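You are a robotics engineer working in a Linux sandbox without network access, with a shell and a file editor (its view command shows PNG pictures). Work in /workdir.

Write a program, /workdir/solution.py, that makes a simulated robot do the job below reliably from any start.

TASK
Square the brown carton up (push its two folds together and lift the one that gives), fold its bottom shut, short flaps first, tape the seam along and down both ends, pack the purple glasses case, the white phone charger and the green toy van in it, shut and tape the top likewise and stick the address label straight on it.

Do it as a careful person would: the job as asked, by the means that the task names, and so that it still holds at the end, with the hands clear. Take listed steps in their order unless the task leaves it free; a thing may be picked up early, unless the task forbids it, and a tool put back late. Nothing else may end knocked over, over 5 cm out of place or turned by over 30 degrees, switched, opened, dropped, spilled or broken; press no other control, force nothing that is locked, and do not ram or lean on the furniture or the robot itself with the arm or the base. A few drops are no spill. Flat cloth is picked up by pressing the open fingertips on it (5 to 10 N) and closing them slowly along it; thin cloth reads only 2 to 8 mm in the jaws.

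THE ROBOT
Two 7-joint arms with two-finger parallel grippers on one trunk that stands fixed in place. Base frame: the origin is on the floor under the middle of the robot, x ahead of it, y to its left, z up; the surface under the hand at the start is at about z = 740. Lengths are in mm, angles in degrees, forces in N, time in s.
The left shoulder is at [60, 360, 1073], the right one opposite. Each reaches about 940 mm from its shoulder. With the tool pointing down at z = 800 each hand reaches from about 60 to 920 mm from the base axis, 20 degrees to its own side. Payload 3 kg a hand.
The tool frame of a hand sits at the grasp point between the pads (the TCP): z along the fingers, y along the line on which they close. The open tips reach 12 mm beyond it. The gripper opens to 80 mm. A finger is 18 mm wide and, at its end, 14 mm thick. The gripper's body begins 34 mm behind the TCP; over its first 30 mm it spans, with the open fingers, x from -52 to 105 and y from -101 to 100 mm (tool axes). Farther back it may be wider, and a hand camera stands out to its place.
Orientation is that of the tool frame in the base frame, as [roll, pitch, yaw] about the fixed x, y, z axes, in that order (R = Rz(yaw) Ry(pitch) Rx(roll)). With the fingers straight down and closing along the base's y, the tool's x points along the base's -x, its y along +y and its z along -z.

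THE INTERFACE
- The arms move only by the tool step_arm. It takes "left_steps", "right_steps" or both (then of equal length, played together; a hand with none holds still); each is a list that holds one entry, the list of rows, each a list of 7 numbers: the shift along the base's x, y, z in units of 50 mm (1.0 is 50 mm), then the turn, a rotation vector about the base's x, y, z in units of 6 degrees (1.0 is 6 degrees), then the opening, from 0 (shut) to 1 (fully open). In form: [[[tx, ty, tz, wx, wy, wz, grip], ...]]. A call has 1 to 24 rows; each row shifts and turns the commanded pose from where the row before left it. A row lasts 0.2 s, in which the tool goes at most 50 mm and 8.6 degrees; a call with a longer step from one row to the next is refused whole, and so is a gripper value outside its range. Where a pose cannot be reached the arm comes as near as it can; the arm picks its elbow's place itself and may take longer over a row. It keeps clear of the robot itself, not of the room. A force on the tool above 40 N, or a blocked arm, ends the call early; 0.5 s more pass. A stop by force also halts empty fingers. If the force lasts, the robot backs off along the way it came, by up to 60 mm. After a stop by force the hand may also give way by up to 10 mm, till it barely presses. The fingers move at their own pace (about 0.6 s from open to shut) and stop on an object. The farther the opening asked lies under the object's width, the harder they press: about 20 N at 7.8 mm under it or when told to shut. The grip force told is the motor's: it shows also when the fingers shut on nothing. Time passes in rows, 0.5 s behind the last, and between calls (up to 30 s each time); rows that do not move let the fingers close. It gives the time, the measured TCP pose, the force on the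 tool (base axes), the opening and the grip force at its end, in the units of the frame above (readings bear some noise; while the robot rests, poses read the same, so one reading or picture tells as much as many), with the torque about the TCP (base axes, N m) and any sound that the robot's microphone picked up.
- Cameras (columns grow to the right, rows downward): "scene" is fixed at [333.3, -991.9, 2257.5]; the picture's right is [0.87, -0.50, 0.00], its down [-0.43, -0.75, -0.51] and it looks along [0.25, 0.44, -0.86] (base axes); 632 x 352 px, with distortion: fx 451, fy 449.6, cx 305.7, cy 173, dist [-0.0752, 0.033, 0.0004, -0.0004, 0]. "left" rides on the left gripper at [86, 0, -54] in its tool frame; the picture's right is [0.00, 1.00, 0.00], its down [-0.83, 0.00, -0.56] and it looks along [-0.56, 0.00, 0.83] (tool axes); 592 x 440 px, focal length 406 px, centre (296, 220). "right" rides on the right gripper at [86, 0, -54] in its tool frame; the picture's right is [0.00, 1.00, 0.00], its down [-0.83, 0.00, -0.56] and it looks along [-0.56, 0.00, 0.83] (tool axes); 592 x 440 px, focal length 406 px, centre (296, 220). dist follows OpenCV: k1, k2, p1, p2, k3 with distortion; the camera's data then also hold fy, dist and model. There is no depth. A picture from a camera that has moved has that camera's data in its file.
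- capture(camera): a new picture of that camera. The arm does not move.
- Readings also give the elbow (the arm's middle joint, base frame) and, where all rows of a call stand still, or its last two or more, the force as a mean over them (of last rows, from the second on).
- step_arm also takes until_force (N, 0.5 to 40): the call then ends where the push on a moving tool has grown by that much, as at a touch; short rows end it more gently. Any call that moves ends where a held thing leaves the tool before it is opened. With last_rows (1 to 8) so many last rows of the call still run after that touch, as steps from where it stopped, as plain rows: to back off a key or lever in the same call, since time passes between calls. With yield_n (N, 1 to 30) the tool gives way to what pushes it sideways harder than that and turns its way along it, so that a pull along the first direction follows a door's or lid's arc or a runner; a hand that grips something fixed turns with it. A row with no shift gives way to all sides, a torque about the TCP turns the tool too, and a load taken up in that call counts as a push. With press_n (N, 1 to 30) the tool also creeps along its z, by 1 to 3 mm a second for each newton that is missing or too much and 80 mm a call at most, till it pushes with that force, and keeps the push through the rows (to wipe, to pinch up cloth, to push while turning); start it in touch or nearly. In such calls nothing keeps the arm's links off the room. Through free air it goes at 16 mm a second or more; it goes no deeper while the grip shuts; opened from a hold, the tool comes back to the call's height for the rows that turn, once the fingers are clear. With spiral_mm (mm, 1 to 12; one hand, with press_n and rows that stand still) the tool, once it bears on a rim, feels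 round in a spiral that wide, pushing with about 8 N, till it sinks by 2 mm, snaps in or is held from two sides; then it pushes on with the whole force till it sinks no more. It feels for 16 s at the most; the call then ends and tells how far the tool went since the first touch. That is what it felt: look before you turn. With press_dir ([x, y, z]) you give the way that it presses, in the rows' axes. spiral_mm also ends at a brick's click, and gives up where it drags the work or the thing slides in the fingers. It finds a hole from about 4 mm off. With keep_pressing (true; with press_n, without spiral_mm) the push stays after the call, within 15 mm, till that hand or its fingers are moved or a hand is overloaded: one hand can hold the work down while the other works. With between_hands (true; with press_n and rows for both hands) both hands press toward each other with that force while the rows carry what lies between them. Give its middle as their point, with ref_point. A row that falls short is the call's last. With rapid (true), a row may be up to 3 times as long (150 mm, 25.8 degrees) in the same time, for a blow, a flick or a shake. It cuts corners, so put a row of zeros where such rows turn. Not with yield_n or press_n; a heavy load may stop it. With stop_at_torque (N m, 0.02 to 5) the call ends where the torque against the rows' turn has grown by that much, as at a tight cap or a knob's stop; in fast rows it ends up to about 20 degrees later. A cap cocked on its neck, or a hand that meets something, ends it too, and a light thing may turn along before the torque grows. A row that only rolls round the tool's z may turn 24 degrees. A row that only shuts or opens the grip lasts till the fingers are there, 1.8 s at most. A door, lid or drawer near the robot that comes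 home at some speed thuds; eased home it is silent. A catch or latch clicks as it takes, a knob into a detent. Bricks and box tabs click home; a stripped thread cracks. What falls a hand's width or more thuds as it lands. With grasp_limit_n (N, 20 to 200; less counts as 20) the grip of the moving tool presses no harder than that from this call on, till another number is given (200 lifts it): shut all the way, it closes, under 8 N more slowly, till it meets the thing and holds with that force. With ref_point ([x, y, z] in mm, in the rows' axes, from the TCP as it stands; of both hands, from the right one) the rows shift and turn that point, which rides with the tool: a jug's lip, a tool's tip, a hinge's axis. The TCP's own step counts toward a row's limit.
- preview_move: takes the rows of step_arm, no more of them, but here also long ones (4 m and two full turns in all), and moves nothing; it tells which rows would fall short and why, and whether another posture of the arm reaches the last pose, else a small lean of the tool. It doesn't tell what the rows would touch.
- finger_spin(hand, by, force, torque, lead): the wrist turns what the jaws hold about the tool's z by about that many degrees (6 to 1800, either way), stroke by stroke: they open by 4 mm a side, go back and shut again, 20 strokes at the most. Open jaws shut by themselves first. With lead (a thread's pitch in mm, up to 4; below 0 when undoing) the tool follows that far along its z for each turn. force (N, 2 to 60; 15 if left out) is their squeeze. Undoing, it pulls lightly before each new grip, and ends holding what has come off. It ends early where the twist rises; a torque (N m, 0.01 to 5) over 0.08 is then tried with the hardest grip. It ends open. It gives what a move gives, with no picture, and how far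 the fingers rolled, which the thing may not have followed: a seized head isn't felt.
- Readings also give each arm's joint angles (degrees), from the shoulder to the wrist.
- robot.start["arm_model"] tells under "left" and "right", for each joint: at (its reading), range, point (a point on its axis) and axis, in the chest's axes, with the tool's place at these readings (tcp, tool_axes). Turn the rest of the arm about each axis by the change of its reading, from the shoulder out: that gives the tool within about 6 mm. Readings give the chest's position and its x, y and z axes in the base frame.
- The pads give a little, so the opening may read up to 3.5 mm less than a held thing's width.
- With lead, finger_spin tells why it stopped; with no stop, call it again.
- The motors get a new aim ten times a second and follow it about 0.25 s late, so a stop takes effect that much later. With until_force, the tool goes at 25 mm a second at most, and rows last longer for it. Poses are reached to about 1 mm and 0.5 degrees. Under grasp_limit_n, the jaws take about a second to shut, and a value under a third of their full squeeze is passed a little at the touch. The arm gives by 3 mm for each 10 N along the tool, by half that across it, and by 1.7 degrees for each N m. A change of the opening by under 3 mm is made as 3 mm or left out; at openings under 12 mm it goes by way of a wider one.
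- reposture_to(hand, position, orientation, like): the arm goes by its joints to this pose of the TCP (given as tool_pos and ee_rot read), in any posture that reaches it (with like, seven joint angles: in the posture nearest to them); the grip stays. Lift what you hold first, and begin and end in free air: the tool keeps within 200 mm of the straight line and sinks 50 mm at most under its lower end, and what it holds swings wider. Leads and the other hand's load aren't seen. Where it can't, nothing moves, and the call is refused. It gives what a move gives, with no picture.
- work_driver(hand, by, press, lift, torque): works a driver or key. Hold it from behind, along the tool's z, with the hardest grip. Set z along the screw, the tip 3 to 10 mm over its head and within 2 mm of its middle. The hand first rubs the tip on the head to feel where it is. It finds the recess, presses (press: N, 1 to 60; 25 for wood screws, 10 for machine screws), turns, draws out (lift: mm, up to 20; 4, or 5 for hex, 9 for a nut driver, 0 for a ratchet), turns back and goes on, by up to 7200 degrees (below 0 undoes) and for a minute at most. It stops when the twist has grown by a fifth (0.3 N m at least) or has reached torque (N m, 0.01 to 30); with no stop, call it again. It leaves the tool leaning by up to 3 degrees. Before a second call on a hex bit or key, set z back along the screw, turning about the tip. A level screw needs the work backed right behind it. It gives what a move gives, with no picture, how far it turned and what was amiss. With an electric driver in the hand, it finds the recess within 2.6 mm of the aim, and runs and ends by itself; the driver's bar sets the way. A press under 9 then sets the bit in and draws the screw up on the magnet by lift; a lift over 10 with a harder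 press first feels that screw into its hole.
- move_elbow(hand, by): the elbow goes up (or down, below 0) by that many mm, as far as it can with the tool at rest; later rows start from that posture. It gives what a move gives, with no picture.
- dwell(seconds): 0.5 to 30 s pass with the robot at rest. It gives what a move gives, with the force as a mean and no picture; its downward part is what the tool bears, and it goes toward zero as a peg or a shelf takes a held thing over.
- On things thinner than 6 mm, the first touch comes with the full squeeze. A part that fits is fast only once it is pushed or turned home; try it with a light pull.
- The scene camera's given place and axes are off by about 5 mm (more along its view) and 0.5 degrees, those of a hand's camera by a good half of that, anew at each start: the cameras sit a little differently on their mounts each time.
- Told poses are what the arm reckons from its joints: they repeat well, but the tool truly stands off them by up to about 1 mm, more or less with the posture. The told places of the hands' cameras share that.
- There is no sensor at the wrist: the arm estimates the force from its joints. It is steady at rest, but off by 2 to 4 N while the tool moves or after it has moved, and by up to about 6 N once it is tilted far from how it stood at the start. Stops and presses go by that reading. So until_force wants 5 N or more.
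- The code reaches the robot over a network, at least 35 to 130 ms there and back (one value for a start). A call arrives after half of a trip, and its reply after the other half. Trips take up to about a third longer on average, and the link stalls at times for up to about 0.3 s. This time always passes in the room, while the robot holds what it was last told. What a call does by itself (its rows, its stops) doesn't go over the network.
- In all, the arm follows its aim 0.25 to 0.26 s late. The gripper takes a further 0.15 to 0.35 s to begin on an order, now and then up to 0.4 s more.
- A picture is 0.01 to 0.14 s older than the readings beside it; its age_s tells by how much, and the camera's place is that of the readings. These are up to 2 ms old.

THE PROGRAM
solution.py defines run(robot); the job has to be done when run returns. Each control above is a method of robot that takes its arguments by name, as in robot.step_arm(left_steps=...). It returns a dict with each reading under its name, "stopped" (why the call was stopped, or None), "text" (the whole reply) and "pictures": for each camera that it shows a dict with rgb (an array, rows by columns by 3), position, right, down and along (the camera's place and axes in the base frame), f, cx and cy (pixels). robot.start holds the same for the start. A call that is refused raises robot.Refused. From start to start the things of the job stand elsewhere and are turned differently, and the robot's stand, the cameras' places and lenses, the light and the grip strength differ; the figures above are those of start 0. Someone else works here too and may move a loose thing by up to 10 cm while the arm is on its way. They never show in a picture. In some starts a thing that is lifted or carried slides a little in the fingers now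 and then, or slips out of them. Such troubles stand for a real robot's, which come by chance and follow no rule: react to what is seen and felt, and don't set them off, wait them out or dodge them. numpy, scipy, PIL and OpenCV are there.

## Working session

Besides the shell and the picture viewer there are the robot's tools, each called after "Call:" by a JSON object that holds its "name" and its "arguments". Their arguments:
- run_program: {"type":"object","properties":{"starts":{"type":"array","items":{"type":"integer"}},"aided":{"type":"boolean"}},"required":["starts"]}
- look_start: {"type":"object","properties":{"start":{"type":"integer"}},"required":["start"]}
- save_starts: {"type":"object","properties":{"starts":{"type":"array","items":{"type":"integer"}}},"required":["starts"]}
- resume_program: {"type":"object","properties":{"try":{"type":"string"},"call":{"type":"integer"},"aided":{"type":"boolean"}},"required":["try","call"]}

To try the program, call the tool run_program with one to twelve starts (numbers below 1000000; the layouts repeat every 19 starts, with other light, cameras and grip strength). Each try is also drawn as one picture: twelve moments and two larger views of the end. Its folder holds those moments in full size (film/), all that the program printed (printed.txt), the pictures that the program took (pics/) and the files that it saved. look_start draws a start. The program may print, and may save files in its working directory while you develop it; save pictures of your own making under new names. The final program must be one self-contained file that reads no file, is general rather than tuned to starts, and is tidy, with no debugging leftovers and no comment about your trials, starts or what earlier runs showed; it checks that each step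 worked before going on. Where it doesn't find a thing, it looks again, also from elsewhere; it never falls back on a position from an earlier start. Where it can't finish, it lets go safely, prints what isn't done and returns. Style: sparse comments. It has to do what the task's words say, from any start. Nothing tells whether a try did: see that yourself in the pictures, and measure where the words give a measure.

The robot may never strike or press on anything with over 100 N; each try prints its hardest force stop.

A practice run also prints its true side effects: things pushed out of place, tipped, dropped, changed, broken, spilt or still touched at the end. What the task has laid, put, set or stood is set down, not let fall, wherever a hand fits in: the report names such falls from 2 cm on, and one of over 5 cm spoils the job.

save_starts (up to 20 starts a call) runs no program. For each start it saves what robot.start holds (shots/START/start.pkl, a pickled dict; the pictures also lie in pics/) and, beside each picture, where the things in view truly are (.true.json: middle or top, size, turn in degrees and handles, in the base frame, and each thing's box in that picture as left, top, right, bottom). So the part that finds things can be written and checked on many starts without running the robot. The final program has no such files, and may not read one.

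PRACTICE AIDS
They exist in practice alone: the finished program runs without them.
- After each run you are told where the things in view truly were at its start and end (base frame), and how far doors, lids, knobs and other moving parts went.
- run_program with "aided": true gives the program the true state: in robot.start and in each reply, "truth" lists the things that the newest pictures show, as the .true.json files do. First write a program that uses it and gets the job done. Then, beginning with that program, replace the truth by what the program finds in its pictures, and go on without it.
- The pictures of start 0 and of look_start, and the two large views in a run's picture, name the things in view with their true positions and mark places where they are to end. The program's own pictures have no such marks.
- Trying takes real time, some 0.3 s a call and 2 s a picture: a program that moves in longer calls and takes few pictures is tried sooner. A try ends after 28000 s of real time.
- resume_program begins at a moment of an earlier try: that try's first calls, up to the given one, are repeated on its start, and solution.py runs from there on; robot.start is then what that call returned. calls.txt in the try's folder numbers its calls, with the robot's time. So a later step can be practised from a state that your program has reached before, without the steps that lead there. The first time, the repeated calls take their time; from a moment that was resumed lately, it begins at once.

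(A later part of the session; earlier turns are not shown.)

Call:
{"name": "run_program", "arguments": {"starts": [115,116,118,119,120,123,124,125,129,130,136,147], "aided": true}}

```text
start 115: the program ran to its end; ended at 482 s after 248 calls; force stops 0; side effects: none; picture: runs/051_start115/film.png
truly, at the start (base frame, mm): brown carton middle [753.0, -230.0, 742.0], turned -80.0 degrees; purple glasses case middle [601.0, -3.0, 758.0], turned -114.0 degrees; brown carton inside top [709.0, -237.0, 828.0], turned -80.0 degrees; white phone charger middle [724.0, 218.0, 754.0], turned 82.0 degrees; green toy van middle [729.0, 80.0, 759.0], turned -132.0 degrees; address label middle [860.0, 93.0, 815.0], turned -101.0 degrees; brown carton left bottom flap middle [658.0, -211.0, 749.0], turned to 0.0 degrees (shut 90.0, open 0.0); brown carton front bottom flap middle [660.0, -246.0, 742.0], turned to 0.0 degrees (shut 90.0, open 0.0); brown carton back bottom flap middle [689.0, -413.0, 752.0], turned to 0.0 degrees (shut 90.0, open 0.0); brown carton left wall middle [747.0, -195.0, 749.0], turned to 2.0 degrees (shut 90.0, open 0.0); brown carton back wall middle [782.0, -397.0, 752.0], turned to 178.0 degrees (shut 90.0, open 0.0); label feeder middle [886.0, 88.0, 777.0], turned -101.0 degrees
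truly, at the end (base frame, mm): brown carton middle [646.0, -219.0, 876.0], turned 0.0 degrees; purple glasses case middle [649.0, 350.0, 758.0], turned 0.0 degrees; white phone charger middle [724.0, 218.0, 754.0], turned 82.0 degrees; green toy van middle [590.0, 200.0, 759.0], turned -90.0 degrees; address label middle [860.0, 93.0, 815.0], turned -101.0 degrees; brown carton back bottom flap middle [653.0, -80.0, 953.0], turned to 53.4 degrees (shut 90.0, open 0.0); brown carton back wall middle [653.0, -46.0, 876.0], turned to 92.3 degrees (shut 90.0, open 0.0); brown carton front bottom flap middle [646.0, -185.0, 953.0], turned to 53.4 degrees (shut 90.0, open 0.0); brown carton left bottom flap middle [571.0, -134.0, 924.0], turned to 89.5 degrees (shut 90.0, open 0.0); brown carton left wall middle [528.0, -133.0, 876.0], turned to 87.7 degrees (shut 90.0, open 0.0); brown carton right bottom flap middle [728.0, -131.0, 924.0], turned to 89.1 degrees (shut 90.0, open 0.0)
truly, parts that move: brown carton left bottom flap turns from 90 (shut) to 0 (open) degrees: 0 at the start, -57.9 to 160.4 on the way, 89.5 at the end; brown carton front bottom flap turns from 90 (shut) to 0 (open) degrees: 0 at the start, -0.1 to 90.3 on the way, 53.4 at the end; brown carton back bottom flap turns from 90 (shut) to 0 (open) degrees: 0 at the start, -28.4 to 90.3 on the way, 53.4 at the end; brown carton left wall turns from 90 (shut) to 0 (open) degrees: 2 at the start, 2 to 134.2 on the way, 87.7 at the end; brown carton back wall turns from 90 (shut) to 0 (open) degrees: 178 at the start, 45.7 to 178 on the way, 92.3 at the end; brown carton left top flap turns from 90 (shut) to 0 (open) degrees: 0 at the start, -1.4 to 0 on the way, -1.2 at the end; brown carton front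 top flap turns from 90 (shut) to 0 (open) degrees: 0 at the start, 0 to 2.6 on the way, 1.3 at the end; brown carton back top flap turns from 90 (shut) to 0 (open) degrees: 0 at the start, -1.1 to 4.1 on the way, 0.5 at the end
FAILED tape_bottom stopped in row 15 (right hand): the held thing left the tool; the commanded pose is now the measured one
FAILED tape_bottom stopped in row 9 (right hand): the held thing left the tool; the commanded pose is now the measured one
FAILED tape_bottom stopped in row 9 (right hand): the held thing left the tool; the commanded pose is now the measured one
FAILED tape_bottom right hand out of reach, approached as far as the arm can: row 8 (row 8: the arm would meet the other arm; short by 27.0 mm and 0.0 degrees)

start 116: the program ran to its end; ended at 204 s after 130 calls; force stops 0; side effects: none; picture: runs/051_start116/film.png
truly, at the start (base frame, mm): purple glasses case middle [773.0, 156.0, 758.0], turned -98.0 degrees; brown carton inside top [628.0, -192.0, 828.0], turned -85.0 degrees; white phone charger middle [628.0, 61.0, 754.0], turned -18.0 degrees; green toy van middle [662.0, 226.0, 759.0], turned -12.0 degrees; address label middle [879.0, 119.0, 815.0], turned -81.0 degrees; brown carton back bottom flap middle [594.0, -366.0, 752.0], turned to 0.0 degrees (shut 90.0, open 0.0); brown carton front bottom flap middle [579.0, -196.0, 742.0], turned to 0.0 degrees (shut 90.0, open 0.0); brown carton left bottom flap middle [580.0, -161.0, 749.0], turned to 0.0 degrees (shut 90.0, open 0.0); brown carton back wall middle [687.0, -358.0, 752.0], turned to 178.0 degrees (shut 90.0, open 0.0); brown carton right bottom flap middle [601.0, -400.0, 745.0], turned to -0.0 degrees (shut 90.0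, open 0.0); brown carton left wall middle [670.0, -153.0, 749.0], turned to 2.0 degrees (shut 90.0, open 0.0); brown carton back top flap middle [781.0, -349.0, 752.0], turned to 0.0 degrees (shut 90.0, open 0.0); brown carton front top flap middle [766.0, -180.0, 742.0], turned to 0.0 degrees (shut 90.0, open 0.0); brown carton left top flap middle [759.0, -146.0, 749.0], turned to 0.0 degrees (shut 90.0, open 0.0); label feeder middle [905.0, 123.0, 777.0], turned -81.0 degrees
truly, at the end (base frame, mm): brown carton middle [673.0, -188.0, 742.0], turned -85.0 degrees; purple glasses case middle [803.0, 138.0, 758.0], turned -94.0 degrees; brown carton inside top [628.0, -192.0, 828.0], turned -85.0 degrees; white phone charger middle [733.0, 313.0, 754.0], turned 45.0 degrees; green toy van middle [662.0, 226.0, 759.0], turned -12.0 degrees; address label middle [879.0, 119.0, 815.0], turned -81.0 degrees; brown carton right bottom flap middle [601.0, -400.0, 745.0], turned to -0.0 degrees (shut 90.0, open 0.0); brown carton back bottom flap middle [594.0, -366.0, 752.0], turned to 0.0 degrees (shut 90.0, open 0.0)
truly, parts that move: brown carton back bottom flap turns from 90 (shut) to 0 (open) degrees: 0 at the start, 0 to 0 on the way, 0 at the end; brown carton front bottom flap turns from 90 (shut) to 0 (open) degrees: 0 at the start, 0 to 0 on the way, 0 at the end; brown carton left bottom flap turns from 90 (shut) to 0 (open) degrees: 0 at the start, 0 to 0 on the way, 0 at the end; brown carton back wall turns from 90 (shut) to 0 (open) degrees: 178 at the start, 178 to 178 on the way, 178 at the end; brown carton right bottom flap turns from 90 (shut) to 0 (open) degrees: -0 at the start, -0 to -0 on the way, -0 at the end; brown carton left wall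 turns from 90 (shut) to 0 (open) degrees: 2 at the start, 2 to 2 on the way, 2 at the end; brown carton back top flap turns from 90 (shut) to 0 (open) degrees: 0 at the start, 0 to 0 on the way, 0 at the end; brown carton front top flap turns from 90 (shut) to 0 (open) degrees: 0 at the start, 0 to 0 on the way, 0 at the end
FAILED clear_table the glasses case could not be picked up
FAILED clear_table the glasses case could not be picked up
FAILED clear_table the glasses case could not be picked up
FAILED clear_table the table could not be cleared

start 118: the program ran to its end; ended at 787 s after 369 calls; force stops 0; side effects: none; picture: runs/051_start118/film.png
truly, at the start (base frame, mm): brown carton middle [668.0, -215.0, 742.0], turned -89.0 degrees; purple glasses case middle [645.0, 13.0, 758.0], turned 10.0 degrees; brown carton inside top [624.0, -216.0, 828.0], turned -89.0 degrees; white phone charger middle [663.0, 118.0, 754.0], turned -102.0 degrees; green toy van middle [670.0, 193.0, 759.0], turned -166.0 degrees; address label middle [815.0, 106.0, 815.0], turned -102.0 degrees; brown carton left bottom flap middle [578.0, -182.0, 749.0], turned to 0.0 degrees (shut 90.0, open 0.0); brown carton front bottom flap middle [575.0, -217.0, 742.0], turned to 0.0 degrees (shut 90.0, open 0.0); brown carton left wall middle [668.0, -179.0, 749.0], turned to 2.0 degrees (shut 90.0, open 0.0); brown carton back bottom flap middle [579.0, -387.0, 752.0], turned to 0.0 degrees (shut 90.0, open 0.0); brown carton back wall middle [673.0, -384.0, 752.0], turned to 178.0 degrees (shut 90.0, open 0.0); brown carton right bottom flap middle [583.0, -422.0, 745.0], turned to -0.0 degrees (shut 90.0, open 0.0); brown carton left top flap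 middle [757.0, -177.0, 749.0], turned to 0.0 degrees (shut 90.0, open 0.0); brown carton front top flap middle [762.0, -212.0, 742.0], turned to 0.0 degrees (shut 90.0, open 0.0); label feeder middle [841.0, 100.0, 777.0], turned -102.0 degrees; brown carton back top flap middle [766.0, -382.0, 752.0], turned to 0.0 degrees (shut 90.0, open 0.0)
truly, at the end (base frame, mm): brown carton middle [652.0, -214.0, 792.0], turned -179.0 degrees; address label middle [642.0, -172.0, 845.0], turned -89.0 degrees; brown carton back top flap middle [644.0, -83.0, 843.0], turned to 90.2 degrees (shut 90.0, open 0.0); brown carton right top flap middle [569.0, -127.0, 839.0], turned to 89.9 degrees (shut 90.0, open 0.0); brown carton front top flap middle [651.0, -170.0, 843.0], turned to 90.2 degrees (shut 90.0, open 0.0); brown carton left top flap middle [727.0, -127.0, 839.0], turned to 89.9 degrees (shut 90.0, open 0.0); brown carton back wall middle [644.0, -40.0, 792.0], turned to 91.9 degrees (shut 90.0, open 0.0); brown carton right wall middle [526.0, -129.0, 792.0], turned to 88.1 degrees (shut 90.0, open 0.0); brown carton left wall middle [770.0, -125.0, 792.0], turned to 88.1 degrees (shut 90.0, open 0.0); label feeder middle [841.0, 100.0, 777.0], turned -102.0 degrees
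truly, parts that move: brown carton left bottom flap turns from 90 (shut) to 0 (open) degrees: 0 at the start, -58.2 to 160 on the way, 89.7 at the end; brown carton front bottom flap turns from 90 (shut) to 0 (open) degrees: 0 at the start, 0 to 90.3 on the way, 90 at the end; brown carton left wall turns from 90 (shut) to 0 (open) degrees: 2 at the start, 2 to 134 on the way, 88.1 at the end; brown carton back bottom flap turns from 90 (shut) to 0 (open) degrees: 0 at the start, -16.6 to 90.3 on the way, 90 at the end; brown carton back wall turns from 90 (shut) to 0 (open) degrees: 178 at the start, 46 to 178 on the way, 91.9 at the end; brown carton right bottom flap turns from 90 (shut) to 0 (open) degrees: -0 at the start, -31.3 to 166 on the way, 89.7 at the end; brown carton left top flap turns from 90 (shut) to 0 (open) degrees: 0 at the start, -2.1 to 123.9 on the way, 89.9 at the end; brown carton front top flap turns from 90 (shut) to 0 (open) degrees: 0 at the start, -44.9 to 90.3 on the way, 90.2 at the end
ALL DONE 787

start 119: the program ran to its end; ended at 745 s after 344 calls; force stops 0; side effects: none; picture: runs/051_start119/film.png
truly, at the start (base frame, mm): brown carton middle [735.0, -185.0, 742.0], turned -90.0 degrees; purple glasses case middle [750.0, 209.0, 758.0], turned 165.0 degrees; brown carton inside top [690.0, -185.0, 828.0], turned -90.0 degrees; white phone charger middle [586.0, 60.0, 754.0], turned -84.0 degrees; green toy van middle [751.0, -32.0, 759.0], turned 0.0 degrees; address label middle [875.0, 55.0, 815.0], turned -90.0 degrees; brown carton back bottom flap middle [641.0, -355.0, 752.0], turned to 0.0 degrees (shut 90.0, open 0.0); brown carton right bottom flap middle [645.0, -390.0, 745.0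], turned to -0.0 degrees (shut 90.0, open 0.0); brown carton front bottom flap middle [641.0, -185.0, 742.0], turned to 0.0 degrees (shut 90.0, open 0.0); label feeder middle [901.0, 55.0, 777.0], turned -90.0 degrees; brown carton back wall middle [735.0, -355.0, 752.0], turned to 178.0 degrees (shut 90.0, open 0.0); brown carton left bottom flap middle [645.0, -150.0, 749.0], turned to 0.0 degrees (shut 90.0, open 0.0); brown carton right wall middle [735.0, -390.0, 745.0], turned to 2.0 degrees (shut 90.0, open 0.0); brown carton left wall middle [735.0, -150.0, 749.0], turned to 2.0 degrees (shut 90.0, open 0.0); brown carton back top flap middle [829.0, -355.0, 752.0], turned to 0.0 degrees (shut 90.0, open 0.0); brown carton right top flap middle [825.0, -390.0, 745.0], turned to -0.0 degrees (shut 90.0, open 0.0)
truly, at the end (base frame, mm): brown carton middle [651.0, -217.0, 792.0], turned -180.0 degrees; address label middle [637.0, -170.0, 845.0], turned -90.0 degrees; brown carton back top flap middle [644.0, -86.0, 843.0], turned to 90.2 degrees (shut 90.0, open 0.0); brown carton right top flap middle [569.0, -129.0, 839.0], turned to 89.9 degrees (shut 90.0, open 0.0); brown carton front top flap middle [651.0, -174.0, 843.0], turned to 90.2 degrees (shut 90.0, open 0.0); brown carton left top flap middle [726.0, -131.0, 839.0], turned to 89.9 degrees (shut 90.0, open 0.0); brown carton back wall middle [644.0, -43.0, 792.0], turned to 92.1 degrees (shut 90.0, open 0.0); brown carton right wall middle [526.0, -131.0, 792.0], turned to 87.9 degrees (shut 90.0, open 0.0); brown carton left wall middle [769.0, -129.0, 792.0], turned to 87.9 degrees (shut 90.0, open 0.0); label feeder middle [901.0, 55.0, 777.0], turned -90.0 degrees; red tape gun middle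 [757.0, -592.0, 769.0], turned 9.0 degrees
truly, parts that move: brown carton back bottom flap turns from 90 (shut) to 0 (open) degrees: 0 at the start, -11.9 to 90.3 on the way, 90 at the end; brown carton right bottom flap turns from 90 (shut) to 0 (open) degrees: -0 at the start, -31.4 to 163.9 on the way, 89.7 at the end; brown carton front bottom flap turns from 90 (shut) to 0 (open) degrees: 0 at the start, -0.3 to 90.3 on the way, 90 at the end; brown carton back wall turns from 90 (shut) to 0 (open) degrees: 178 at the start, 45.4 to 178 on the way, 92.1 at the end; brown carton left bottom flap turns from 90 (shut) to 0 (open) degrees: 0 at the start, -58 to 160.8 on the way, 89.7 at the end; brown carton right wall turns from 90 (shut) to 0 (open) degrees: 2 at the start, 2 to 134.6 on the way, 87.9 at the end; brown carton left wall turns from 90 (shut) to 0 (open) degrees: 2 at the start, 2 to 134.6 on the way, 87.9 at the end; brown carton back top flap turns from 90 (shut) to 0 (open) degrees: 0 at the start, -61.2 to 90.3 on the way, 90.2 at the end
ALL DONE 744

start 120: the program ran to its end; ended at 767 s after 348 calls; force stops 0; side effects: none; picture: runs/051_start120/film.png
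truly, at the start (base frame, mm): brown carton middle [735.0, -285.0, 742.0], turned -90.0 degrees; purple glasses case middle [706.0, -63.0, 758.0], turned -179.0 degrees; brown carton inside top [690.0, -285.0, 828.0], turned -90.0 degrees; white phone charger middle [687.0, 76.0, 754.0], turned 103.0 degrees; green toy van middle [788.0, 75.0, 759.0], turned 22.0 degrees; address label middle [875.0, -45.0, 815.0], turned -90.0 degrees; brown carton front bottom flap middle [641.0, -285.0, 742.0], turned to 0.0 degrees (shut 90.0, open 0.0); brown carton left bottom flap middle [645.0, -250.0, 749.0], turned to 0.0 degrees (shut 90.0, open 0.0); brown carton back bottom flap middle [641.0, -455.0, 752.0], turned to 0.0 degrees (shut 90.0, open 0.0); brown carton left wall middle [735.0, -250.0, 749.0], turned to 2.0 degrees (shut 90.0, open 0.0); brown carton back wall middle [735.0, -455.0, 752.0], turned to 178.0 degrees (shut 90.0, open 0.0); brown carton left top flap middle [825.0, -250.0, 749.0], turned to 0.0 degrees (shut 90.0, open 0.0); brown carton front top flap middle [829.0, -285.0, 742.0], turned to 0.0 degrees (shut 90.0, open 0.0); brown carton back top flap middle [829.0, -455.0, 752.0], turned to 0.0 degrees (shut 90.0, open 0.0); label feeder middle [901.0, -45.0, 777.0], turned -90.0 degrees
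truly, at the end (base frame, mm): brown carton middle [646.0, -292.0, 792.0], turned 180.0 degrees; address label middle [636.0, -247.0, 845.0], turned -90.0 degrees; brown carton back top flap middle [641.0, -161.0, 843.0], turned to 90.2 degrees (shut 90.0, open 0.0); brown carton right top flap middle [565.0, -204.0, 839.0], turned to 89.9 degrees (shut 90.0, open 0.0); brown carton front top flap middle [646.0, -248.0, 843.0], turned to 90.2 degrees (shut 90.0, open 0.0); brown carton left top flap middle [722.0, -206.0, 839.0], turned to 89.9 degrees (shut 90.0, open 0.0); brown carton back wall middle [641.0, -118.0, 792.0], turned to 91.6 degrees (shut 90.0, open 0.0); brown carton right wall middle [522.0, -204.0, 792.0], turned to 88.4 degrees (shut 90.0, open 0.0); brown carton left wall middle [765.0, -205.0, 792.0], turned to 88.4 degrees (shut 90.0, open 0.0); label feeder middle [901.0, -45.0, 777.0], turned -90.0 degrees
truly, parts that move: brown carton front bottom flap turns from 90 (shut) to 0 (open) degrees: 0 at the start, -0.2 to 90.3 on the way, 90 at the end; brown carton left bottom flap turns from 90 (shut) to 0 (open) degrees: 0 at the start, -57.9 to 161.4 on the way, 89.7 at the end; brown carton back bottom flap turns from 90 (shut) to 0 (open) degrees: 0 at the start, -12.2 to 90.3 on the way, 90 at the end; brown carton left wall turns from 90 (shut) to 0 (open) degrees: 2 at the start, 2 to 134.7 on the way, 88.4 at the end; brown carton back wall turns from 90 (shut) to 0 (open) degrees: 178 at the start, 45.3 to 178 on the way, 91.6 at the end; brown carton left top flap turns from 90 (shut) to 0 (open) degrees: 0 at the start, -2.5 to 126.5 on the way, 89.9 at the end; brown carton front top flap turns from 90 (shut) to 0 (open) degrees: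 0 at the start, -44.7 to 90.3 on the way, 90.2 at the end; brown carton back top flap turns from 90 (shut) to 0 (open) degrees: 0 at the start, -60.6 to 90.3 on the way, 90.2 at the end
ALL DONE 767

start 123: the program ran to its end; ended at 739 s after 343 calls; force stops 0; side effects: none; picture: runs/051_start123/film.png
truly, at the start (base frame, mm): brown carton middle [735.0, -185.0, 742.0], turned -90.0 degrees; purple glasses case middle [675.0, 5.0, 758.0], turned 2.0 degrees; brown carton inside top [690.0, -185.0, 828.0], turned -90.0 degrees; white phone charger middle [598.0, 195.0, 754.0], turned 123.0 degrees; green toy van middle [699.0, 145.0, 759.0], turned -99.0 degrees; address label middle [875.0, 55.0, 815.0], turned -90.0 degrees; brown carton front bottom flap middle [641.0, -185.0, 742.0], turned to 0.0 degrees (shut 90.0, open 0.0); brown carton left bottom flap middle [645.0, -150.0, 749.0], turned to 0.0 degrees (shut 90.0, open 0.0); brown carton back bottom flap middle [641.0, -355.0, 752.0], turned to 0.0 degrees (shut 90.0, open 0.0); brown carton right bottom flap middle [645.0, -390.0, 745.0], turned to -0.0 degrees (shut 90.0, open 0.0); brown carton left wall middle [735.0, -150.0, 749.0], turned to 2.0 degrees (shut 90.0, open 0.0); brown carton back wall middle [735.0, -355.0, 752.0], turned to 178.0 degrees (shut 90.0, open 0.0)
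truly, at the end (base frame, mm): brown carton middle [650.0, -215.0, 792.0], turned -180.0 degrees; address label middle [641.0, -172.0, 845.0], turned -90.0 degrees; brown carton back top flap middle [645.0, -85.0, 843.0], turned to 90.2 degrees (shut 90.0, open 0.0); brown carton right top flap middle [568.0, -127.0, 839.0], turned to 89.9 degrees (shut 90.0, open 0.0); brown carton front top flap middle [650.0, -172.0, 843.0], turned to 90.2 degrees (shut 90.0, open 0.0); brown carton left top flap middle [726.0, -129.0, 839.0], turned to 89.9 degrees (shut 90.0, open 0.0); brown carton back wall middle [645.0, -41.0, 792.0], turned to 91.7 degrees (shut 90.0, open 0.0); brown carton right wall middle [525.0, -128.0, 792.0], turned to 88.3 degrees (shut 90.0, open 0.0); brown carton left wall middle [769.0, -128.0, 792.0], turned to 88.3 degrees (shut 90.0, open 0.0); label feeder middle [901.0, 55.0, 777.0], turned -90.0 degrees; red tape gun middle [752.0, -596.0, 769.0], turned 9.0 degrees
truly, parts that move: brown carton front bottom flap turns from 90 (shut) to 0 (open) degrees: 0 at the start, -1 to 90.3 on the way, 90 at the end; brown carton left bottom flap turns from 90 (shut) to 0 (open) degrees: 0 at the start, -58 to 162.6 on the way, 89.7 at the end; brown carton back bottom flap turns from 90 (shut) to 0 (open) degrees: 0 at the start, -11.6 to 90.3 on the way, 90 at the end; brown carton right bottom flap turns from 90 (shut) to 0 (open) degrees: -0 at the start, -31.1 to 164.1 on the way, 89.7 at the end; brown carton left wall turns from 90 (shut) to 0 (open) degrees: 2 at the start, 2 to 135 on the way, 88.3 at the end; brown carton back wall turns from 90 (shut) to 0 (open) degrees: 178 at the start, 45 to 178 on the way, 91.7 at the end; brown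 carton left top flap turns from 90 (shut) to 0 (open) degrees: 0 at the start, -2.3 to 125.2 on the way, 89.9 at the end; brown carton front top flap turns from 90 (shut) to 0 (open) degrees: 0 at the start, -44.2 to 90.3 on the way, 90.2 at the end
ALL DONE 739

start 124: the program ran to its end; ended at 371 s after 190 calls; force stops 0; side effects: none; picture: runs/051_start124/film.png
truly, at the start (base frame, mm): brown carton middle [740.0, -228.0, 742.0], turned -81.0 degrees; purple glasses case middle [644.0, -8.0, 758.0], turned 17.0 degrees; brown carton inside top [696.0, -234.0, 828.0], turned -81.0 degrees; white phone charger middle [675.0, 161.0, 754.0], turned 162.0 degrees; green toy van middle [782.0, 77.0, 759.0], turned 70.0 degrees; address label middle [888.0, 115.0, 815.0], turned -76.0 degrees; brown carton back bottom flap middle [673.0, -410.0, 752.0], turned to 0.0 degrees (shut 90.0, open 0.0); brown carton front bottom flap middle [647.0, -242.0, 742.0], turned to 0.0 degrees (shut 90.0, open 0.0); brown carton left bottom flap middle [646.0, -206.0, 749.0], turned to 0.0 degrees (shut 90.0, open 0.0); brown carton right bottom flap middle [682.0, -444.0, 745.0], turned to -0.0 degrees (shut 90.0, open 0.0); label feeder middle [913.0, 121.0, 777.0], turned -76.0 degrees; brown carton back wall middle [766.0, -396.0, 752.0], turned to 178.0 degrees (shut 90.0, open 0.0); brown carton left wall middle [735.0, -193.0, 749.0], turned to 2.0 degrees (shut 90.0, open 0.0); brown carton right wall middle [771.0, -431.0, 745.0], turned to 2.0 degrees (shut 90.0, open 0.0); brown carton back top flap middle [858.0, -382.0, 752.0], turned to 0.0 degrees (shut 90.0, open 0.0); brown carton front top flap middle [833.0, -214.0, 742.0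], turned to 0.0 degrees (shut 90.0, open 0.0)
truly, at the end (base frame, mm): brown carton middle [644.0, -217.0, 876.0], turned -1.0 degrees; white phone charger middle [675.0, 161.0, 754.0], turned 162.0 degrees; green toy van middle [786.0, 270.0, 759.0], turned 90.0 degrees; address label middle [888.0, 115.0, 815.0], turned -76.0 degrees; brown carton back bottom flap middle [652.0, -78.0, 953.0], turned to 53.4 degrees (shut 90.0, open 0.0); brown carton back wall middle [652.0, -43.0, 876.0], turned to 92.3 degrees (shut 90.0, open 0.0); brown carton left bottom flap middle [569.0, -131.0, 924.0], turned to 89.0 degrees (shut 90.0, open 0.0); brown carton front bottom flap middle [644.0, -182.0, 953.0], turned to 53.4 degrees (shut 90.0, open 0.0); brown carton left wall middle [526.0, -128.0, 876.0], turned to 87.7 degrees (shut 90.0, open 0.0); brown carton right bottom flap middle [727.0, -129.0, 924.0], turned to 89.1 degrees (shut 90.0, open 0.0)
truly, parts that move: brown carton back bottom flap turns from 90 (shut) to 0 (open) degrees: 0 at the start, -13.1 to 90.3 on the way, 53.4 at the end; brown carton front bottom flap turns from 90 (shut) to 0 (open) degrees: 0 at the start, -0.1 to 90.3 on the way, 53.4 at the end; brown carton left bottom flap turns from 90 (shut) to 0 (open) degrees: 0 at the start, -58 to 159.3 on the way, 89 at the end; brown carton right bottom flap turns from 90 (shut) to 0 (open) degrees: -0 at the start, -31.5 to 165.2 on the way, 89.1 at the end; brown carton back wall turns from 90 (shut) to 0 (open) degrees: 178 at the start, 45.5 to 178 on the way, 92.3 at the end; brown carton left wall turns from 90 (shut) to 0 (open) degrees: 2 at the start, 2 to 134.5 on the way, 87.7 at the end; brown carton right wall turns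 from 90 (shut) to 0 (open) degrees: 2 at the start, 2 to 134.5 on the way, 87.7 at the end; brown carton back top flap turns from 90 (shut) to 0 (open) degrees: 0 at the start, -0.5 to 4.1 on the way, 1.5 at the end
FAILED tape_bottom stopped in row 22 (right hand): the held thing left the tool; the commanded pose is now the measured one
FAILED tape_bottom right hand out of reach, approached as far as the arm can: row 8 (row 8: the arm would meet the other arm; short by 26.0 mm and 0.0 degrees)
FAILED tape_bottom right hand out of reach, approached as far as the arm can: row 8 (row 8: the arm would meet the other arm; short by 23.0 mm and 0.0 degrees)
FAILED tape_bottom right hand out of reach, approached as far as the arm can: row 8 (row 8: the arm would meet the other arm; short by 25.0 mm and 0.0 degrees)

start 125: the program ran to its end; ended at 753 s after 368 calls; force stops 0; side effects: none; picture: runs/051_start125/film.png
truly, at the start (base frame, mm): brown carton middle [698.0, -128.0, 742.0], turned -100.0 degrees; purple glasses case middle [647.0, 77.0, 758.0], turned -8.0 degrees; brown carton inside top [654.0, -120.0, 828.0], turned -100.0 degrees; white phone charger middle [619.0, 171.0, 754.0], turned -45.0 degrees; green toy van middle [703.0, 211.0, 759.0], turned -92.0 degrees; address label middle [885.0, 96.0, 815.0], turned -96.0 degrees; brown carton back bottom flap middle [576.0, -279.0, 752.0], turned to 0.0 degrees (shut 90.0, open 0.0); brown carton right bottom flap middle [574.0, -314.0, 745.0], turned to -0.0 degrees (shut 90.0, open 0.0); brown carton back wall middle [669.0, -295.0, 752.0], turned to 178.0 degrees (shut 90.0, open 0.0); brown carton right wall middle [662.0, -330.0, 745.0], turned to 2.0 degrees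 (shut 90.0, open 0.0); brown carton back top flap middle [761.0, -311.0, 752.0], turned to 0.0 degrees (shut 90.0, open 0.0); brown carton right top flap middle [751.0, -345.0, 745.0], turned to -0.0 degrees (shut 90.0, open 0.0); brown carton front bottom flap middle [606.0, -112.0, 742.0], turned to 0.0 degrees (shut 90.0, open 0.0); brown carton left bottom flap middle [616.0, -78.0, 749.0], turned to 0.0 degrees (shut 90.0, open 0.0); brown carton left wall middle [704.0, -93.0, 749.0], turned to 2.0 degrees (shut 90.0, open 0.0); brown carton front top flap middle [790.0, -144.0, 742.0], turned to 0.0 degrees (shut 90.0, open 0.0)
truly, at the end (base frame, mm): brown carton middle [643.0, -215.0, 792.0], turned 180.0 degrees; address label middle [633.0, -173.0, 845.0], turned -91.0 degrees; brown carton back top flap middle [639.0, -85.0, 843.0], turned to 90.2 degrees (shut 90.0, open 0.0); brown carton right top flap middle [562.0, -127.0, 839.0], turned to 89.9 degrees (shut 90.0, open 0.0); brown carton front top flap middle [643.0, -172.0, 843.0], turned to 90.2 degrees (shut 90.0, open 0.0); brown carton left top flap middle [720.0, -130.0, 839.0], turned to 89.9 degrees (shut 90.0, open 0.0); brown carton back wall middle [639.0, -42.0, 792.0], turned to 91.6 degrees (shut 90.0, open 0.0); brown carton right wall middle [519.0, -128.0, 792.0], turned to 88.4 degrees (shut 90.0, open 0.0); brown carton left wall middle [763.0, -129.0, 792.0], turned to 88.4 degrees (shut 90.0, open 0.0); red tape gun middle [816.0, -502.0, 769.0], turned 9.0 degrees
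truly, parts that move: brown carton back bottom flap turns from 90 (shut) to 0 (open) degrees: 0 at the start, -28.2 to 90.3 on the way, 90 at the end; brown carton right bottom flap turns from 90 (shut) to 0 (open) degrees: -0 at the start, -31.5 to 165.6 on the way, 89.7 at the end; brown carton back wall turns from 90 (shut) to 0 (open) degrees: 178 at the start, 45.7 to 178 on the way, 91.6 at the end; brown carton right wall turns from 90 (shut) to 0 (open) degrees: 2 at the start, 2 to 134.3 on the way, 88.4 at the end; brown carton back top flap turns from 90 (shut) to 0 (open) degrees: 0 at the start, -60.3 to 90.3 on the way, 90.2 at the end; brown carton right top flap turns from 90 (shut) to 0 (open) degrees: -0 at the start, -0 to 123 on the way, 89.9 at the end; brown carton front bottom flap turns from 90 (shut) to 0 (open) degrees: 0 at the start, 0 to 90.3 on the way, 90 at the end; brown carton left bottom flap turns from 90 (shut) to 0 (open) degrees: 0 at the start, -57.9 to 161.1 on the way, 89.7 at the end
ALL DONE 753

start 129: the program ran to its end; ended at 733 s after 350 calls; force stops 0; side effects: none; picture: runs/051_start129/film.png
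truly, at the start (base frame, mm): brown carton middle [735.0, -235.0, 742.0], turned -90.0 degrees; purple glasses case middle [675.0, -45.0, 758.0], turned 2.0 degrees; brown carton inside top [690.0, -235.0, 828.0], turned -90.0 degrees; white phone charger middle [695.0, 33.0, 754.0], turned 5.0 degrees; green toy van middle [696.0, 146.0, 759.0], turned 132.0 degrees; address label middle [875.0, 5.0, 815.0], turned -90.0 degrees; brown carton back bottom flap middle [641.0, -405.0, 752.0], turned to 0.0 degrees (shut 90.0, open 0.0); brown carton right bottom flap middle [645.0, -440.0, 745.0], turned to -0.0 degrees (shut 90.0, open 0.0); brown carton front bottom flap middle [641.0, -235.0, 742.0], turned to 0.0 degrees (shut 90.0, open 0.0); brown carton left bottom flap middle [645.0, -200.0, 749.0], turned to 0.0 degrees (shut 90.0, open 0.0); brown carton back wall middle [735.0, -405.0, 752.0], turned to 178.0 degrees (shut 90.0, open 0.0); brown carton right wall middle [735.0, -440.0, 745.0], turned to 2.0 degrees (shut 90.0, open 0.0); brown carton left wall middle [735.0, -200.0, 749.0], turned to 2.0 degrees (shut 90.0, open 0.0); brown carton back top flap middle [829.0, -405.0, 752.0], turned to 0.0 degrees (shut 90.0, open 0.0); brown carton front top flap middle [829.0, -235.0, 742.0], turned to 0.0 degrees (shut 90.0, open 0.0); brown carton left top flap middle [825.0, -200.0, 749.0], turned to 0.0 degrees (shut 90.0, open 0.0)
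truly, at the end (base frame, mm): brown carton middle [653.0, -243.0, 792.0], turned -179.0 degrees; address label middle [645.0, -198.0, 845.0], turned -89.0 degrees; brown carton back top flap middle [645.0, -112.0, 843.0], turned to 90.2 degrees (shut 90.0, open 0.0); brown carton right top flap middle [570.0, -155.0, 839.0], turned to 89.9 degrees (shut 90.0, open 0.0); brown carton front top flap middle [652.0, -199.0, 843.0], turned to 90.2 degrees (shut 90.0, open 0.0); brown carton left top flap middle [728.0, -156.0, 839.0], turned to 89.9 degrees (shut 90.0, open 0.0); brown carton back wall middle [645.0, -69.0, 792.0], turned to 92.0 degrees (shut 90.0, open 0.0); brown carton right wall middle [527.0, -157.0, 792.0], turned to 88.0 degrees (shut 90.0, open 0.0); brown carton left wall middle [771.0, -154.0, 792.0], turned to 88.0 degrees (shut 90.0, open 0.0); label feeder middle [901.0, 5.0, 777.0], turned -90.0 degrees
truly, parts that move: brown carton back bottom flap turns from 90 (shut) to 0 (open) degrees: 0 at the start, -14.2 to 90.3 on the way, 90 at the end; brown carton right bottom flap turns from 90 (shut) to 0 (open) degrees: -0 at the start, -31.5 to 165.2 on the way, 89.7 at the end; brown carton front bottom flap turns from 90 (shut) to 0 (open) degrees: 0 at the start, -0.1 to 90.3 on the way, 90 at the end; brown carton left bottom flap turns from 90 (shut) to 0 (open) degrees: 0 at the start, -57.9 to 161.5 on the way, 89.7 at the end; brown carton back wall turns from 90 (shut) to 0 (open) degrees: 178 at the start, 45.5 to 178 on the way, 92 at the end; brown carton right wall turns from 90 (shut) to 0 (open) degrees: 2 at the start, 2 to 134.5 on the way, 88 at the end; brown carton left wall turns from 90 (shut) to 0 (open) degrees: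 2 at the start, 2 to 134.5 on the way, 88 at the end; brown carton back top flap turns from 90 (shut) to 0 (open) degrees: 0 at the start, -60.8 to 90.3 on the way, 90.2 at the end
ALL DONE 733

start 130: the program ran to its end; ended at 767 s after 363 calls; force stops 0; side effects: none; picture: runs/051_start130/film.png
truly, at the start (base frame, mm): brown carton middle [693.0, -227.0, 742.0], turned -64.0 degrees; purple glasses case middle [657.0, -10.0, 758.0], turned -11.0 degrees; brown carton inside top [653.0, -246.0, 828.0], turned -64.0 degrees; white phone charger middle [638.0, 228.0, 754.0], turned 46.0 degrees; green toy van middle [722.0, 131.0, 759.0], turned 5.0 degrees; address label middle [843.0, 54.0, 815.0], turned -120.0 degrees; brown carton front bottom flap middle [609.0, -268.0, 742.0], turned to 0.0 degrees (shut 90.0, open 0.0); brown carton left bottom flap middle [597.0, -235.0, 749.0], turned to 0.0 degrees (shut 90.0, open 0.0); brown carton back bottom flap middle [684.0, -420.0, 752.0], turned to 0.0 degrees (shut 90.0, open 0.0); brown carton left wall middle [677.0, -195.0, 749.0], turned to 2.0 degrees (shut 90.0, open 0.0); brown carton back wall middle [768.0, -379.0, 752.0], turned to 178.0 degrees (shut 90.0, open 0.0); brown carton left top flap middle [758.0, -155.0, 749.0], turned to 0.0 degrees (shut 90.0, open 0.0); brown carton front top flap middle [777.0, -185.0, 742.0], turned to 0.0 degrees (shut 90.0, open 0.0); brown carton back top flap middle [852.0, -337.0, 752.0], turned to 0.0 degrees (shut 90.0, open 0.0)
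truly, at the end (base frame, mm): brown carton middle [653.0, -216.0, 792.0], turned -180.0 degrees; address label middle [638.0, -169.0, 845.0], turned -90.0 degrees; brown carton back top flap middle [647.0, -85.0, 843.0], turned to 90.2 degrees (shut 90.0, open 0.0); brown carton right top flap middle [571.0, -128.0, 839.0], turned to 90.0 degrees (shut 90.0, open 0.0); brown carton front top flap middle [652.0, -173.0, 843.0], turned to 90.2 degrees (shut 90.0, open 0.0); brown carton left top flap middle [729.0, -130.0, 839.0], turned to 89.9 degrees (shut 90.0, open 0.0); brown carton back wall middle [647.0, -42.0, 792.0], turned to 91.7 degrees (shut 90.0, open 0.0); brown carton right wall middle [528.0, -129.0, 792.0], turned to 88.3 degrees (shut 90.0, open 0.0); brown carton left wall middle [772.0, -129.0, 792.0], turned to 88.3 degrees (shut 90.0, open 0.0); label feeder middle [866.0, 41.0, 777.0], turned -120.0 degrees
truly, parts that move: brown carton front bottom flap turns from 90 (shut) to 0 (open) degrees: 0 at the start, -0.3 to 90.3 on the way, 90 at the end; brown carton left bottom flap turns from 90 (shut) to 0 (open) degrees: 0 at the start, -58.1 to 160.2 on the way, 89.7 at the end; brown carton back bottom flap turns from 90 (shut) to 0 (open) degrees: 0 at the start, -12 to 90.3 on the way, 90 at the end; brown carton left wall turns from 90 (shut) to 0 (open) degrees: 2 at the start, 2 to 134.7 on the way, 88.3 at the end; brown carton back wall turns from 90 (shut) to 0 (open) degrees: 178 at the start, 45.3 to 178 on the way, 91.7 at the end; brown carton left top flap turns from 90 (shut) to 0 (open) degrees: 0 at the start, -1.8 to 124.4 on the way, 89.9 at the end; brown carton front top flap turns from 90 (shut) to 0 (open) degrees: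 0 at the start, -44.2 to 90.3 on the way, 90.2 at the end; brown carton back top flap turns from 90 (shut) to 0 (open) degrees: 0 at the start, -60.6 to 90.3 on the way, 90.2 at the end
ALL DONE 766

start 136: the program ran to its end; ended at 751 s after 359 calls; force stops 0; side effects: none; picture: runs/051_start136/film.png
truly, at the start (base frame, mm): purple glasses case middle [772.0, 22.0, 758.0], turned 69.0 degrees; brown carton inside top [690.0, -185.0, 828.0], turned -90.0 degrees; white phone charger middle [627.0, 19.0, 754.0], turned -128.0 degrees; green toy van middle [809.0, 180.0, 759.0], turned 50.0 degrees; address label middle [875.0, 55.0, 815.0], turned -90.0 degrees; brown carton back bottom flap middle [641.0, -355.0, 752.0], turned to 0.0 degrees (shut 90.0, open 0.0); brown carton front bottom flap middle [641.0, -185.0, 742.0], turned to 0.0 degrees (shut 90.0, open 0.0); brown carton left bottom flap middle [645.0, -150.0, 749.0], turned to 0.0 degrees (shut 90.0, open 0.0); brown carton right bottom flap middle [645.0, -390.0, 745.0], turned to -0.0 degrees (shut 90.0, open 0.0); brown carton back wall middle [735.0, -355.0, 752.0], turned to 178.0 degrees (shut 90.0, open 0.0); brown carton left wall middle [735.0, -150.0, 749.0], turned to 2.0 degrees (shut 90.0, open 0.0); brown carton right wall middle [735.0, -391.0, 745.0], turned to 2.0 degrees (shut 90.0, open 0.0); label feeder middle [901.0, 55.0, 777.0], turned -90.0 degrees; brown carton back top flap middle [829.0, -355.0, 752.0], turned to 0.0 degrees (shut 90.0, open 0.0); brown carton front top flap middle [829.0, -185.0, 742.0], turned to 0.0 degrees (shut 90.0, open 0.0); brown carton left top flap middle [825.0, -150.0, 749.0], turned to 0.0 degrees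 (shut 90.0, open 0.0)
truly, at the end (base frame, mm): brown carton middle [653.0, -216.0, 792.0], turned -180.0 degrees; address label middle [642.0, -171.0, 845.0], turned -89.0 degrees; brown carton back top flap middle [646.0, -86.0, 843.0], turned to 90.2 degrees (shut 90.0, open 0.0); brown carton right top flap middle [571.0, -128.0, 839.0], turned to 89.9 degrees (shut 90.0, open 0.0); brown carton front top flap middle [653.0, -173.0, 843.0], turned to 90.2 degrees (shut 90.0, open 0.0); brown carton left top flap middle [728.0, -131.0, 839.0], turned to 89.9 degrees (shut 90.0, open 0.0); brown carton back wall middle [646.0, -43.0, 792.0], turned to 92.3 degrees (shut 90.0, open 0.0); brown carton right wall middle [527.0, -129.0, 792.0], turned to 87.7 degrees (shut 90.0, open 0.0); brown carton left wall middle [771.0, -129.0, 792.0], turned to 87.7 degrees (shut 90.0, open 0.0); label feeder middle [901.0, 55.0, 777.0], turned -90.0 degrees; red tape gun middle [747.0, -597.0, 769.0], turned 9.0 degrees
truly, parts that move: brown carton back bottom flap turns from 90 (shut) to 0 (open) degrees: 0 at the start, -28.1 to 90.3 on the way, 90 at the end; brown carton front bottom flap turns from 90 (shut) to 0 (open) degrees: 0 at the start, -0.1 to 90.3 on the way, 90 at the end; brown carton left bottom flap turns from 90 (shut) to 0 (open) degrees: 0 at the start, -58.4 to 159.7 on the way, 89.7 at the end; brown carton right bottom flap turns from 90 (shut) to 0 (open) degrees: -0 at the start, -31.5 to 166.2 on the way, 89.7 at the end; brown carton back wall turns from 90 (shut) to 0 (open) degrees: 178 at the start, 45.7 to 178 on the way, 92.3 at the end; brown carton left wall turns from 90 (shut) to 0 (open) degrees: 2 at the start, 2 to 134.3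 on the way, 87.7 at the end; brown carton right wall turns from 90 (shut) to 0 (open) degrees: 2 at the start, 2 to 134.3 on the way, 87.7 at the end; brown carton back top flap turns from 90 (shut) to 0 (open) degrees: 0 at the start, -60.8 to 90.3 on the way, 90.2 at the end
ALL DONE 751

start 147: the program ran to its end; ended at 790 s after 364 calls; force stops 0; side effects: none; picture: runs/051_start147/film.png
truly, at the start (base frame, mm): brown carton middle [687.0, -119.0, 742.0], turned -85.0 degrees; purple glasses case middle [726.0, 109.0, 758.0], turned -27.0 degrees; brown carton inside top [642.0, -122.0, 828.0], turned -85.0 degrees; white phone charger middle [753.0, 244.0, 754.0], turned -110.0 degrees; green toy van middle [836.0, 257.0, 759.0], turned 99.0 degrees; address label middle [952.0, 202.0, 815.0], turned -100.0 degrees; brown carton front bottom flap middle [593.0, -126.0, 742.0], turned to 0.0 degrees (shut 90.0, open 0.0); brown carton left bottom flap middle [594.0, -91.0, 749.0], turned to 0.0 degrees (shut 90.0, open 0.0); brown carton back bottom flap middle [607.0, -296.0, 752.0], turned to 0.0 degrees (shut 90.0, open 0.0); brown carton right bottom flap middle [614.0, -330.0, 745.0], turned to -0.0 degrees (shut 90.0, open 0.0); brown carton left wall middle [684.0, -84.0, 749.0], turned to 2.0 degrees (shut 90.0, open 0.0); brown carton back wall middle [701.0, -288.0, 752.0], turned to 178.0 degrees (shut 90.0, open 0.0); brown carton left top flap middle [773.0, -76.0, 749.0], turned to 0.0 degrees (shut 90.0, open 0.0); brown carton front top flap middle [780.0, -111.0, 742.0], turned to 0.0 degrees (shut 90.0, open 0.0); brown carton back top flap middle [794.0, -280.0, 752.0], turned to 0.0 degrees (shut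 90.0, open 0.0)
truly, at the end (base frame, mm): brown carton middle [656.0, -215.0, 792.0], turned 179.0 degrees; address label middle [643.0, -170.0, 845.0], turned -91.0 degrees; brown carton back top flap middle [653.0, -85.0, 843.0], turned to 90.1 degrees (shut 90.0, open 0.0); brown carton right top flap middle [576.0, -125.0, 839.0], turned to 89.9 degrees (shut 90.0, open 0.0); brown carton front top flap middle [657.0, -172.0, 843.0], turned to 90.2 degrees (shut 90.0, open 0.0); brown carton left top flap middle [734.0, -132.0, 839.0], turned to 89.9 degrees (shut 90.0, open 0.0); brown carton back wall middle [654.0, -41.0, 792.0], turned to 92.0 degrees (shut 90.0, open 0.0); brown carton right wall middle [533.0, -125.0, 792.0], turned to 88.0 degrees (shut 90.0, open 0.0); brown carton left wall middle [777.0, -131.0, 792.0], turned to 88.0 degrees (shut 90.0, open 0.0)
truly, parts that move: brown carton front bottom flap turns from 90 (shut) to 0 (open) degrees: 0 at the start, -0.1 to 90.3 on the way, 90 at the end; brown carton left bottom flap turns from 90 (shut) to 0 (open) degrees: 0 at the start, -57.6 to 159.5 on the way, 89.7 at the end; brown carton back bottom flap turns from 90 (shut) to 0 (open) degrees: 0 at the start, -18.1 to 90.3 on the way, 90 at the end; brown carton right bottom flap turns from 90 (shut) to 0 (open) degrees: -0 at the start, -31.1 to 163.1 on the way, 89.7 at the end; brown carton left wall turns from 90 (shut) to 0 (open) degrees: 2 at the start, 2 to 134.4 on the way, 88 at the end; brown carton back wall turns from 90 (shut) to 0 (open) degrees: 178 at the start, 45.6 to 178 on the way, 92 at the end; brown carton left top flap turns from 90 (shut) to 0 (open) degrees: 0 at the start, -1.6 to 125 on the way, 89.9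 at the end; brown carton front top flap turns from 90 (shut) to 0 (open) degrees: 0 at the start, -44.9 to 90.3 on the way, 90.2 at the end
ALL DONE 790
```

```bash
cd /workdir; cp -r src dev/src_051; dev/lg 051_start124 tape_bottom q | sed 's/|.*@/@/' | cut -c1-200 | head -48
```

```text
# 051_start124
== tape_bottom
97 t222 look_from:115 L 620,20,1167 F1,2,-1 g80.0/0 q20,21,17,77,-10,86,-54 R 620,-284,1166 F0,-1,0 g80.0/0 q-33,1,43,103,-6,77,-78 @650,-132,927 bf0 
   see carton 0.94 [ 651.  -132.2   -0.6   60.7   56.2] true @650,-132,927 bf0 0.1s
100 t225 tape:561 L 571,-129,1027 F1,1,1 g80.0/0 q37,31,8,81,-5,68,46 R 620,-413,1167 F0,1,0 g80.0/0 q-38,0,35,105,-5,75,-92 @650,-132,927 bf0 
101 t228 tape:562 L 572,-130,941 F0,0,13 g78.7/0 q37,36,8,86,-6,58,46 @650,-132,927 bf0 
102 t229 tape:563 L 572,-130,941 F-1,0,14 g78.7/0 q37,36,8,86,-6,58,46 @650,-132,927 bf0 
103 t229 tape:563 L 572,-130,941 F-1,0,16 g78.7/0 q37,36,8,86,-6,58,46 @650,-132,927 bf0 
104 t233 look_from:115 R 754,-607,940 F1,-1,0 g80.0/0 q-31,47,18,69,-15,71,-6 @650,-132,927 bf0 
   see tape gun 0.92 [ 841.7 -588.4   -6.6] true ([809.0, -593.0, 769.0], -6.0, 0) 0.0s
106 t235 grip_gun:504 R 770,-608,828 F-1,0,0 g50.1/0 q-28,59,15,62,-16,65,-6 @650,-132,927 bf0 
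107 t238 take:185 R 765,-608,768 F0,-2,1 g50.1/0 q-29,65,16,62,-18,60,-5 @650,-132,927 bf0 
108 t241 take:186 R 765,-608,767 F0,0,0 g22.0/27 q-29,65,16,62,-18,60,-5 @650,-132,927 bf0 
109 t242 take:190 R 765,-608,767 F1,0,1 g22.0/27 q-29,65,16,62,-18,60,-5 @650,-132,927 bf0 
   gun 98 0.263
111 t246 take_gun:530 R 602,-534,950 F-1,-3,-5 g22.0/27 q-20,58,11,50,-15,132,-6 @650,-132,927 bf0 
112 t252 bring_gun:548 R 820,-176,1070 F-1,-2,-1 g0.0/20 q-22,59,36,64,67,80,60 @649,-132,927 bf0 heard: thud stopped in row 22 (right hand): the held thing left the tool; the commanded pose is now
FAILED stopped in row 22 (right hand): the held thing left the tool; the commanded pose is now the measured one
116 t255 release:207 R 819,-235,1064 F-2,-1,0 g25.0/0 q-26,60,35,62,65,85,60 @649,-133,927 bf0 
117 t256 let_go:855 R 820,-235,1099 F-1,-2,-2 g25.0/0 q-26,58,36,62,66,85,63 @649,-133,927 bf0 
118 t259 let_go:858 R 535,-490,1176 F0,0,-1 g25.0/0 q-16,-12,1,117,0,75,-15 @649,-133,927 bf0 
119 t261 release:207 L 571,-130,1000 F2,0,0 g80.0/0 q37,32,8,83,-5,65,46 @649,-132,927 bf0 
120 t262 let_go:855 L 571,-130,1095 F2,0,0 g80.0/0 q38,30,9,74,-5,77,46 @649,-132,927 bf0 
121 t265 let_go:858 L 536,169,1176 F0,1,0 g80.0/0 q21,-9,1,113,0,76,22 @649,-132,927 bf0 
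122 t269 look_from:115 L 622,19,1168 F2,1,2 g80.0/0 q26,20,9,76,-7,86,-55 R 621,-282,1168 F0,-1,1 g80.0/0 q-1,1,11,103,-5,77,-79 @649,-132,927 bf0 
   see carton 0.93 [ 649.9 -132.5   -1.1   63.9   61. ] true @649,-132,927 bf0 0.1s
125 t272 tape:561 L 570,-130,1028 F2,1,1 g80.0/0 q42,31,2,81,-1,68,44 R 621,-412,1168 F0,0,1 g80.0/0 q-8,0,4,104,-5,75,-93 @649,-132,927 bf0 
126 t275 tape:562 L 570,-131,941 F-1,0,13 g78.8/0 q42,36,2,87,-1,58,44 @649,-132,927 bf0 
127 t276 tape:563 L 570,-131,941 F-1,0,14 g78.7/0 q42,36,2,87,-2,58,44 @649,-132,927 bf0 
128 t277 tape:563 L 570,-131,941 F-1,0,16 g78.7/0 q42,36,2,87,-2,58,44 @649,-132,927 bf0 
129 t281 look_from:115 R 754,-606,941 F0,-1,0 g80.0/0 q-14,46,-9,69,5,71,-15 @649,-132,927 bf0 
   see tape gun 0.00 [ 623.7 -506.4    1.8] true ([989.0, -284.0, 767.0], -95.0, 175) 0.0s
131 t284 look_from:115 R 536,-430,1176 F0,0,0 g80.0/0 q-4,-15,-4,119,-1,75,-7 @649,-132,927 bf0 
   see tape gun 0.00 [1178.2 -755.4  -22.1] true @649,-132,927 bf0 0.0s
133 t286 look_from:115 R 599,-600,1100 F1,0,0 g80.0/0 q-11,6,-14,106,2,67,-25 @649,-132,927 bf0 
   see tape gun 0.00 [1352.4 -977.   -49.2] true @649,-132,927 bf0 0.0s
135 t289 look_from:115 R 599,-275,1101 F1,-1,0 g80.0/0 q6,-2,3,116,0,66,9 @649,-132,927 bf0 right hand out of reach, approached as far as the arm can: row 8 (row 8: the arm would meet the other arm; s
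FAILED right hand out of reach, approached as far as the arm can: row 8 (row 8: the arm would meet the other arm; short by 26.0 mm and 0.0 degrees)
139 t291 release:207 R 599,-276,1160 F0,-1,-1 g80.0/0 q6,-3,3,109,0,74,9 @649,-132,927 bf0 
140 t292 let_go:855 R 600,-276,1160 F0,-1,-1 g80.0/0 q6,-3,3,109,0,74,9 @649,-132,927 bf0 
141 t294 let_go:858 R 535,-491,1177 F1,-1,1 g80.0/0 q-16,-12,0,117,0,76,-15 @649,-132,927 bf0 
142 t296 release:207 L 569,-130,992 F2,0,2 g80.0/0 q42,32,2,84,-1,64,44 @648,-131,927 bf0 
143 t297 let_go:855 L 569,-130,1092 F2,0,-1 g80.0/0 q42,29,3,74,-1,77,44 @648,-131,927 bf0 
144 t300 let_go:858 L 537,169,1176 F2,-1,0 g80.0/0 q22,-9,0,113,0,76,22 @648,-131,927 bf0 
145 t304 look_from:115 L 619,19,1168 F2,0,0 g80.0/0 q26,20,8,76,-7,86,-55 R 620,-282,1168 F0,-1,0 g80.0/0 q0,1,10,103,-5,77,-79 @648,-131,927 bf0 
   see carton 0.93 [ 650.3 -132.3   -1.7   60.    62.9] true @648,-131,927 bf0 0.1s
148 t308 tape:561 L 569,-130,1028 F2,0,1 g80.0/0 q42,30,2,82,-1,67,43 R 620,-412,1168 F0,0,1 g80.0/0 q-7,0,3,105,-5,75,-92 @648,-131,927 bf0 
149 t310 tape:562 L 570,-130,941 F1,0,12 g78.5/0 q42,35,2,88,-1,57,43 @648,-132,927 bf0 
```

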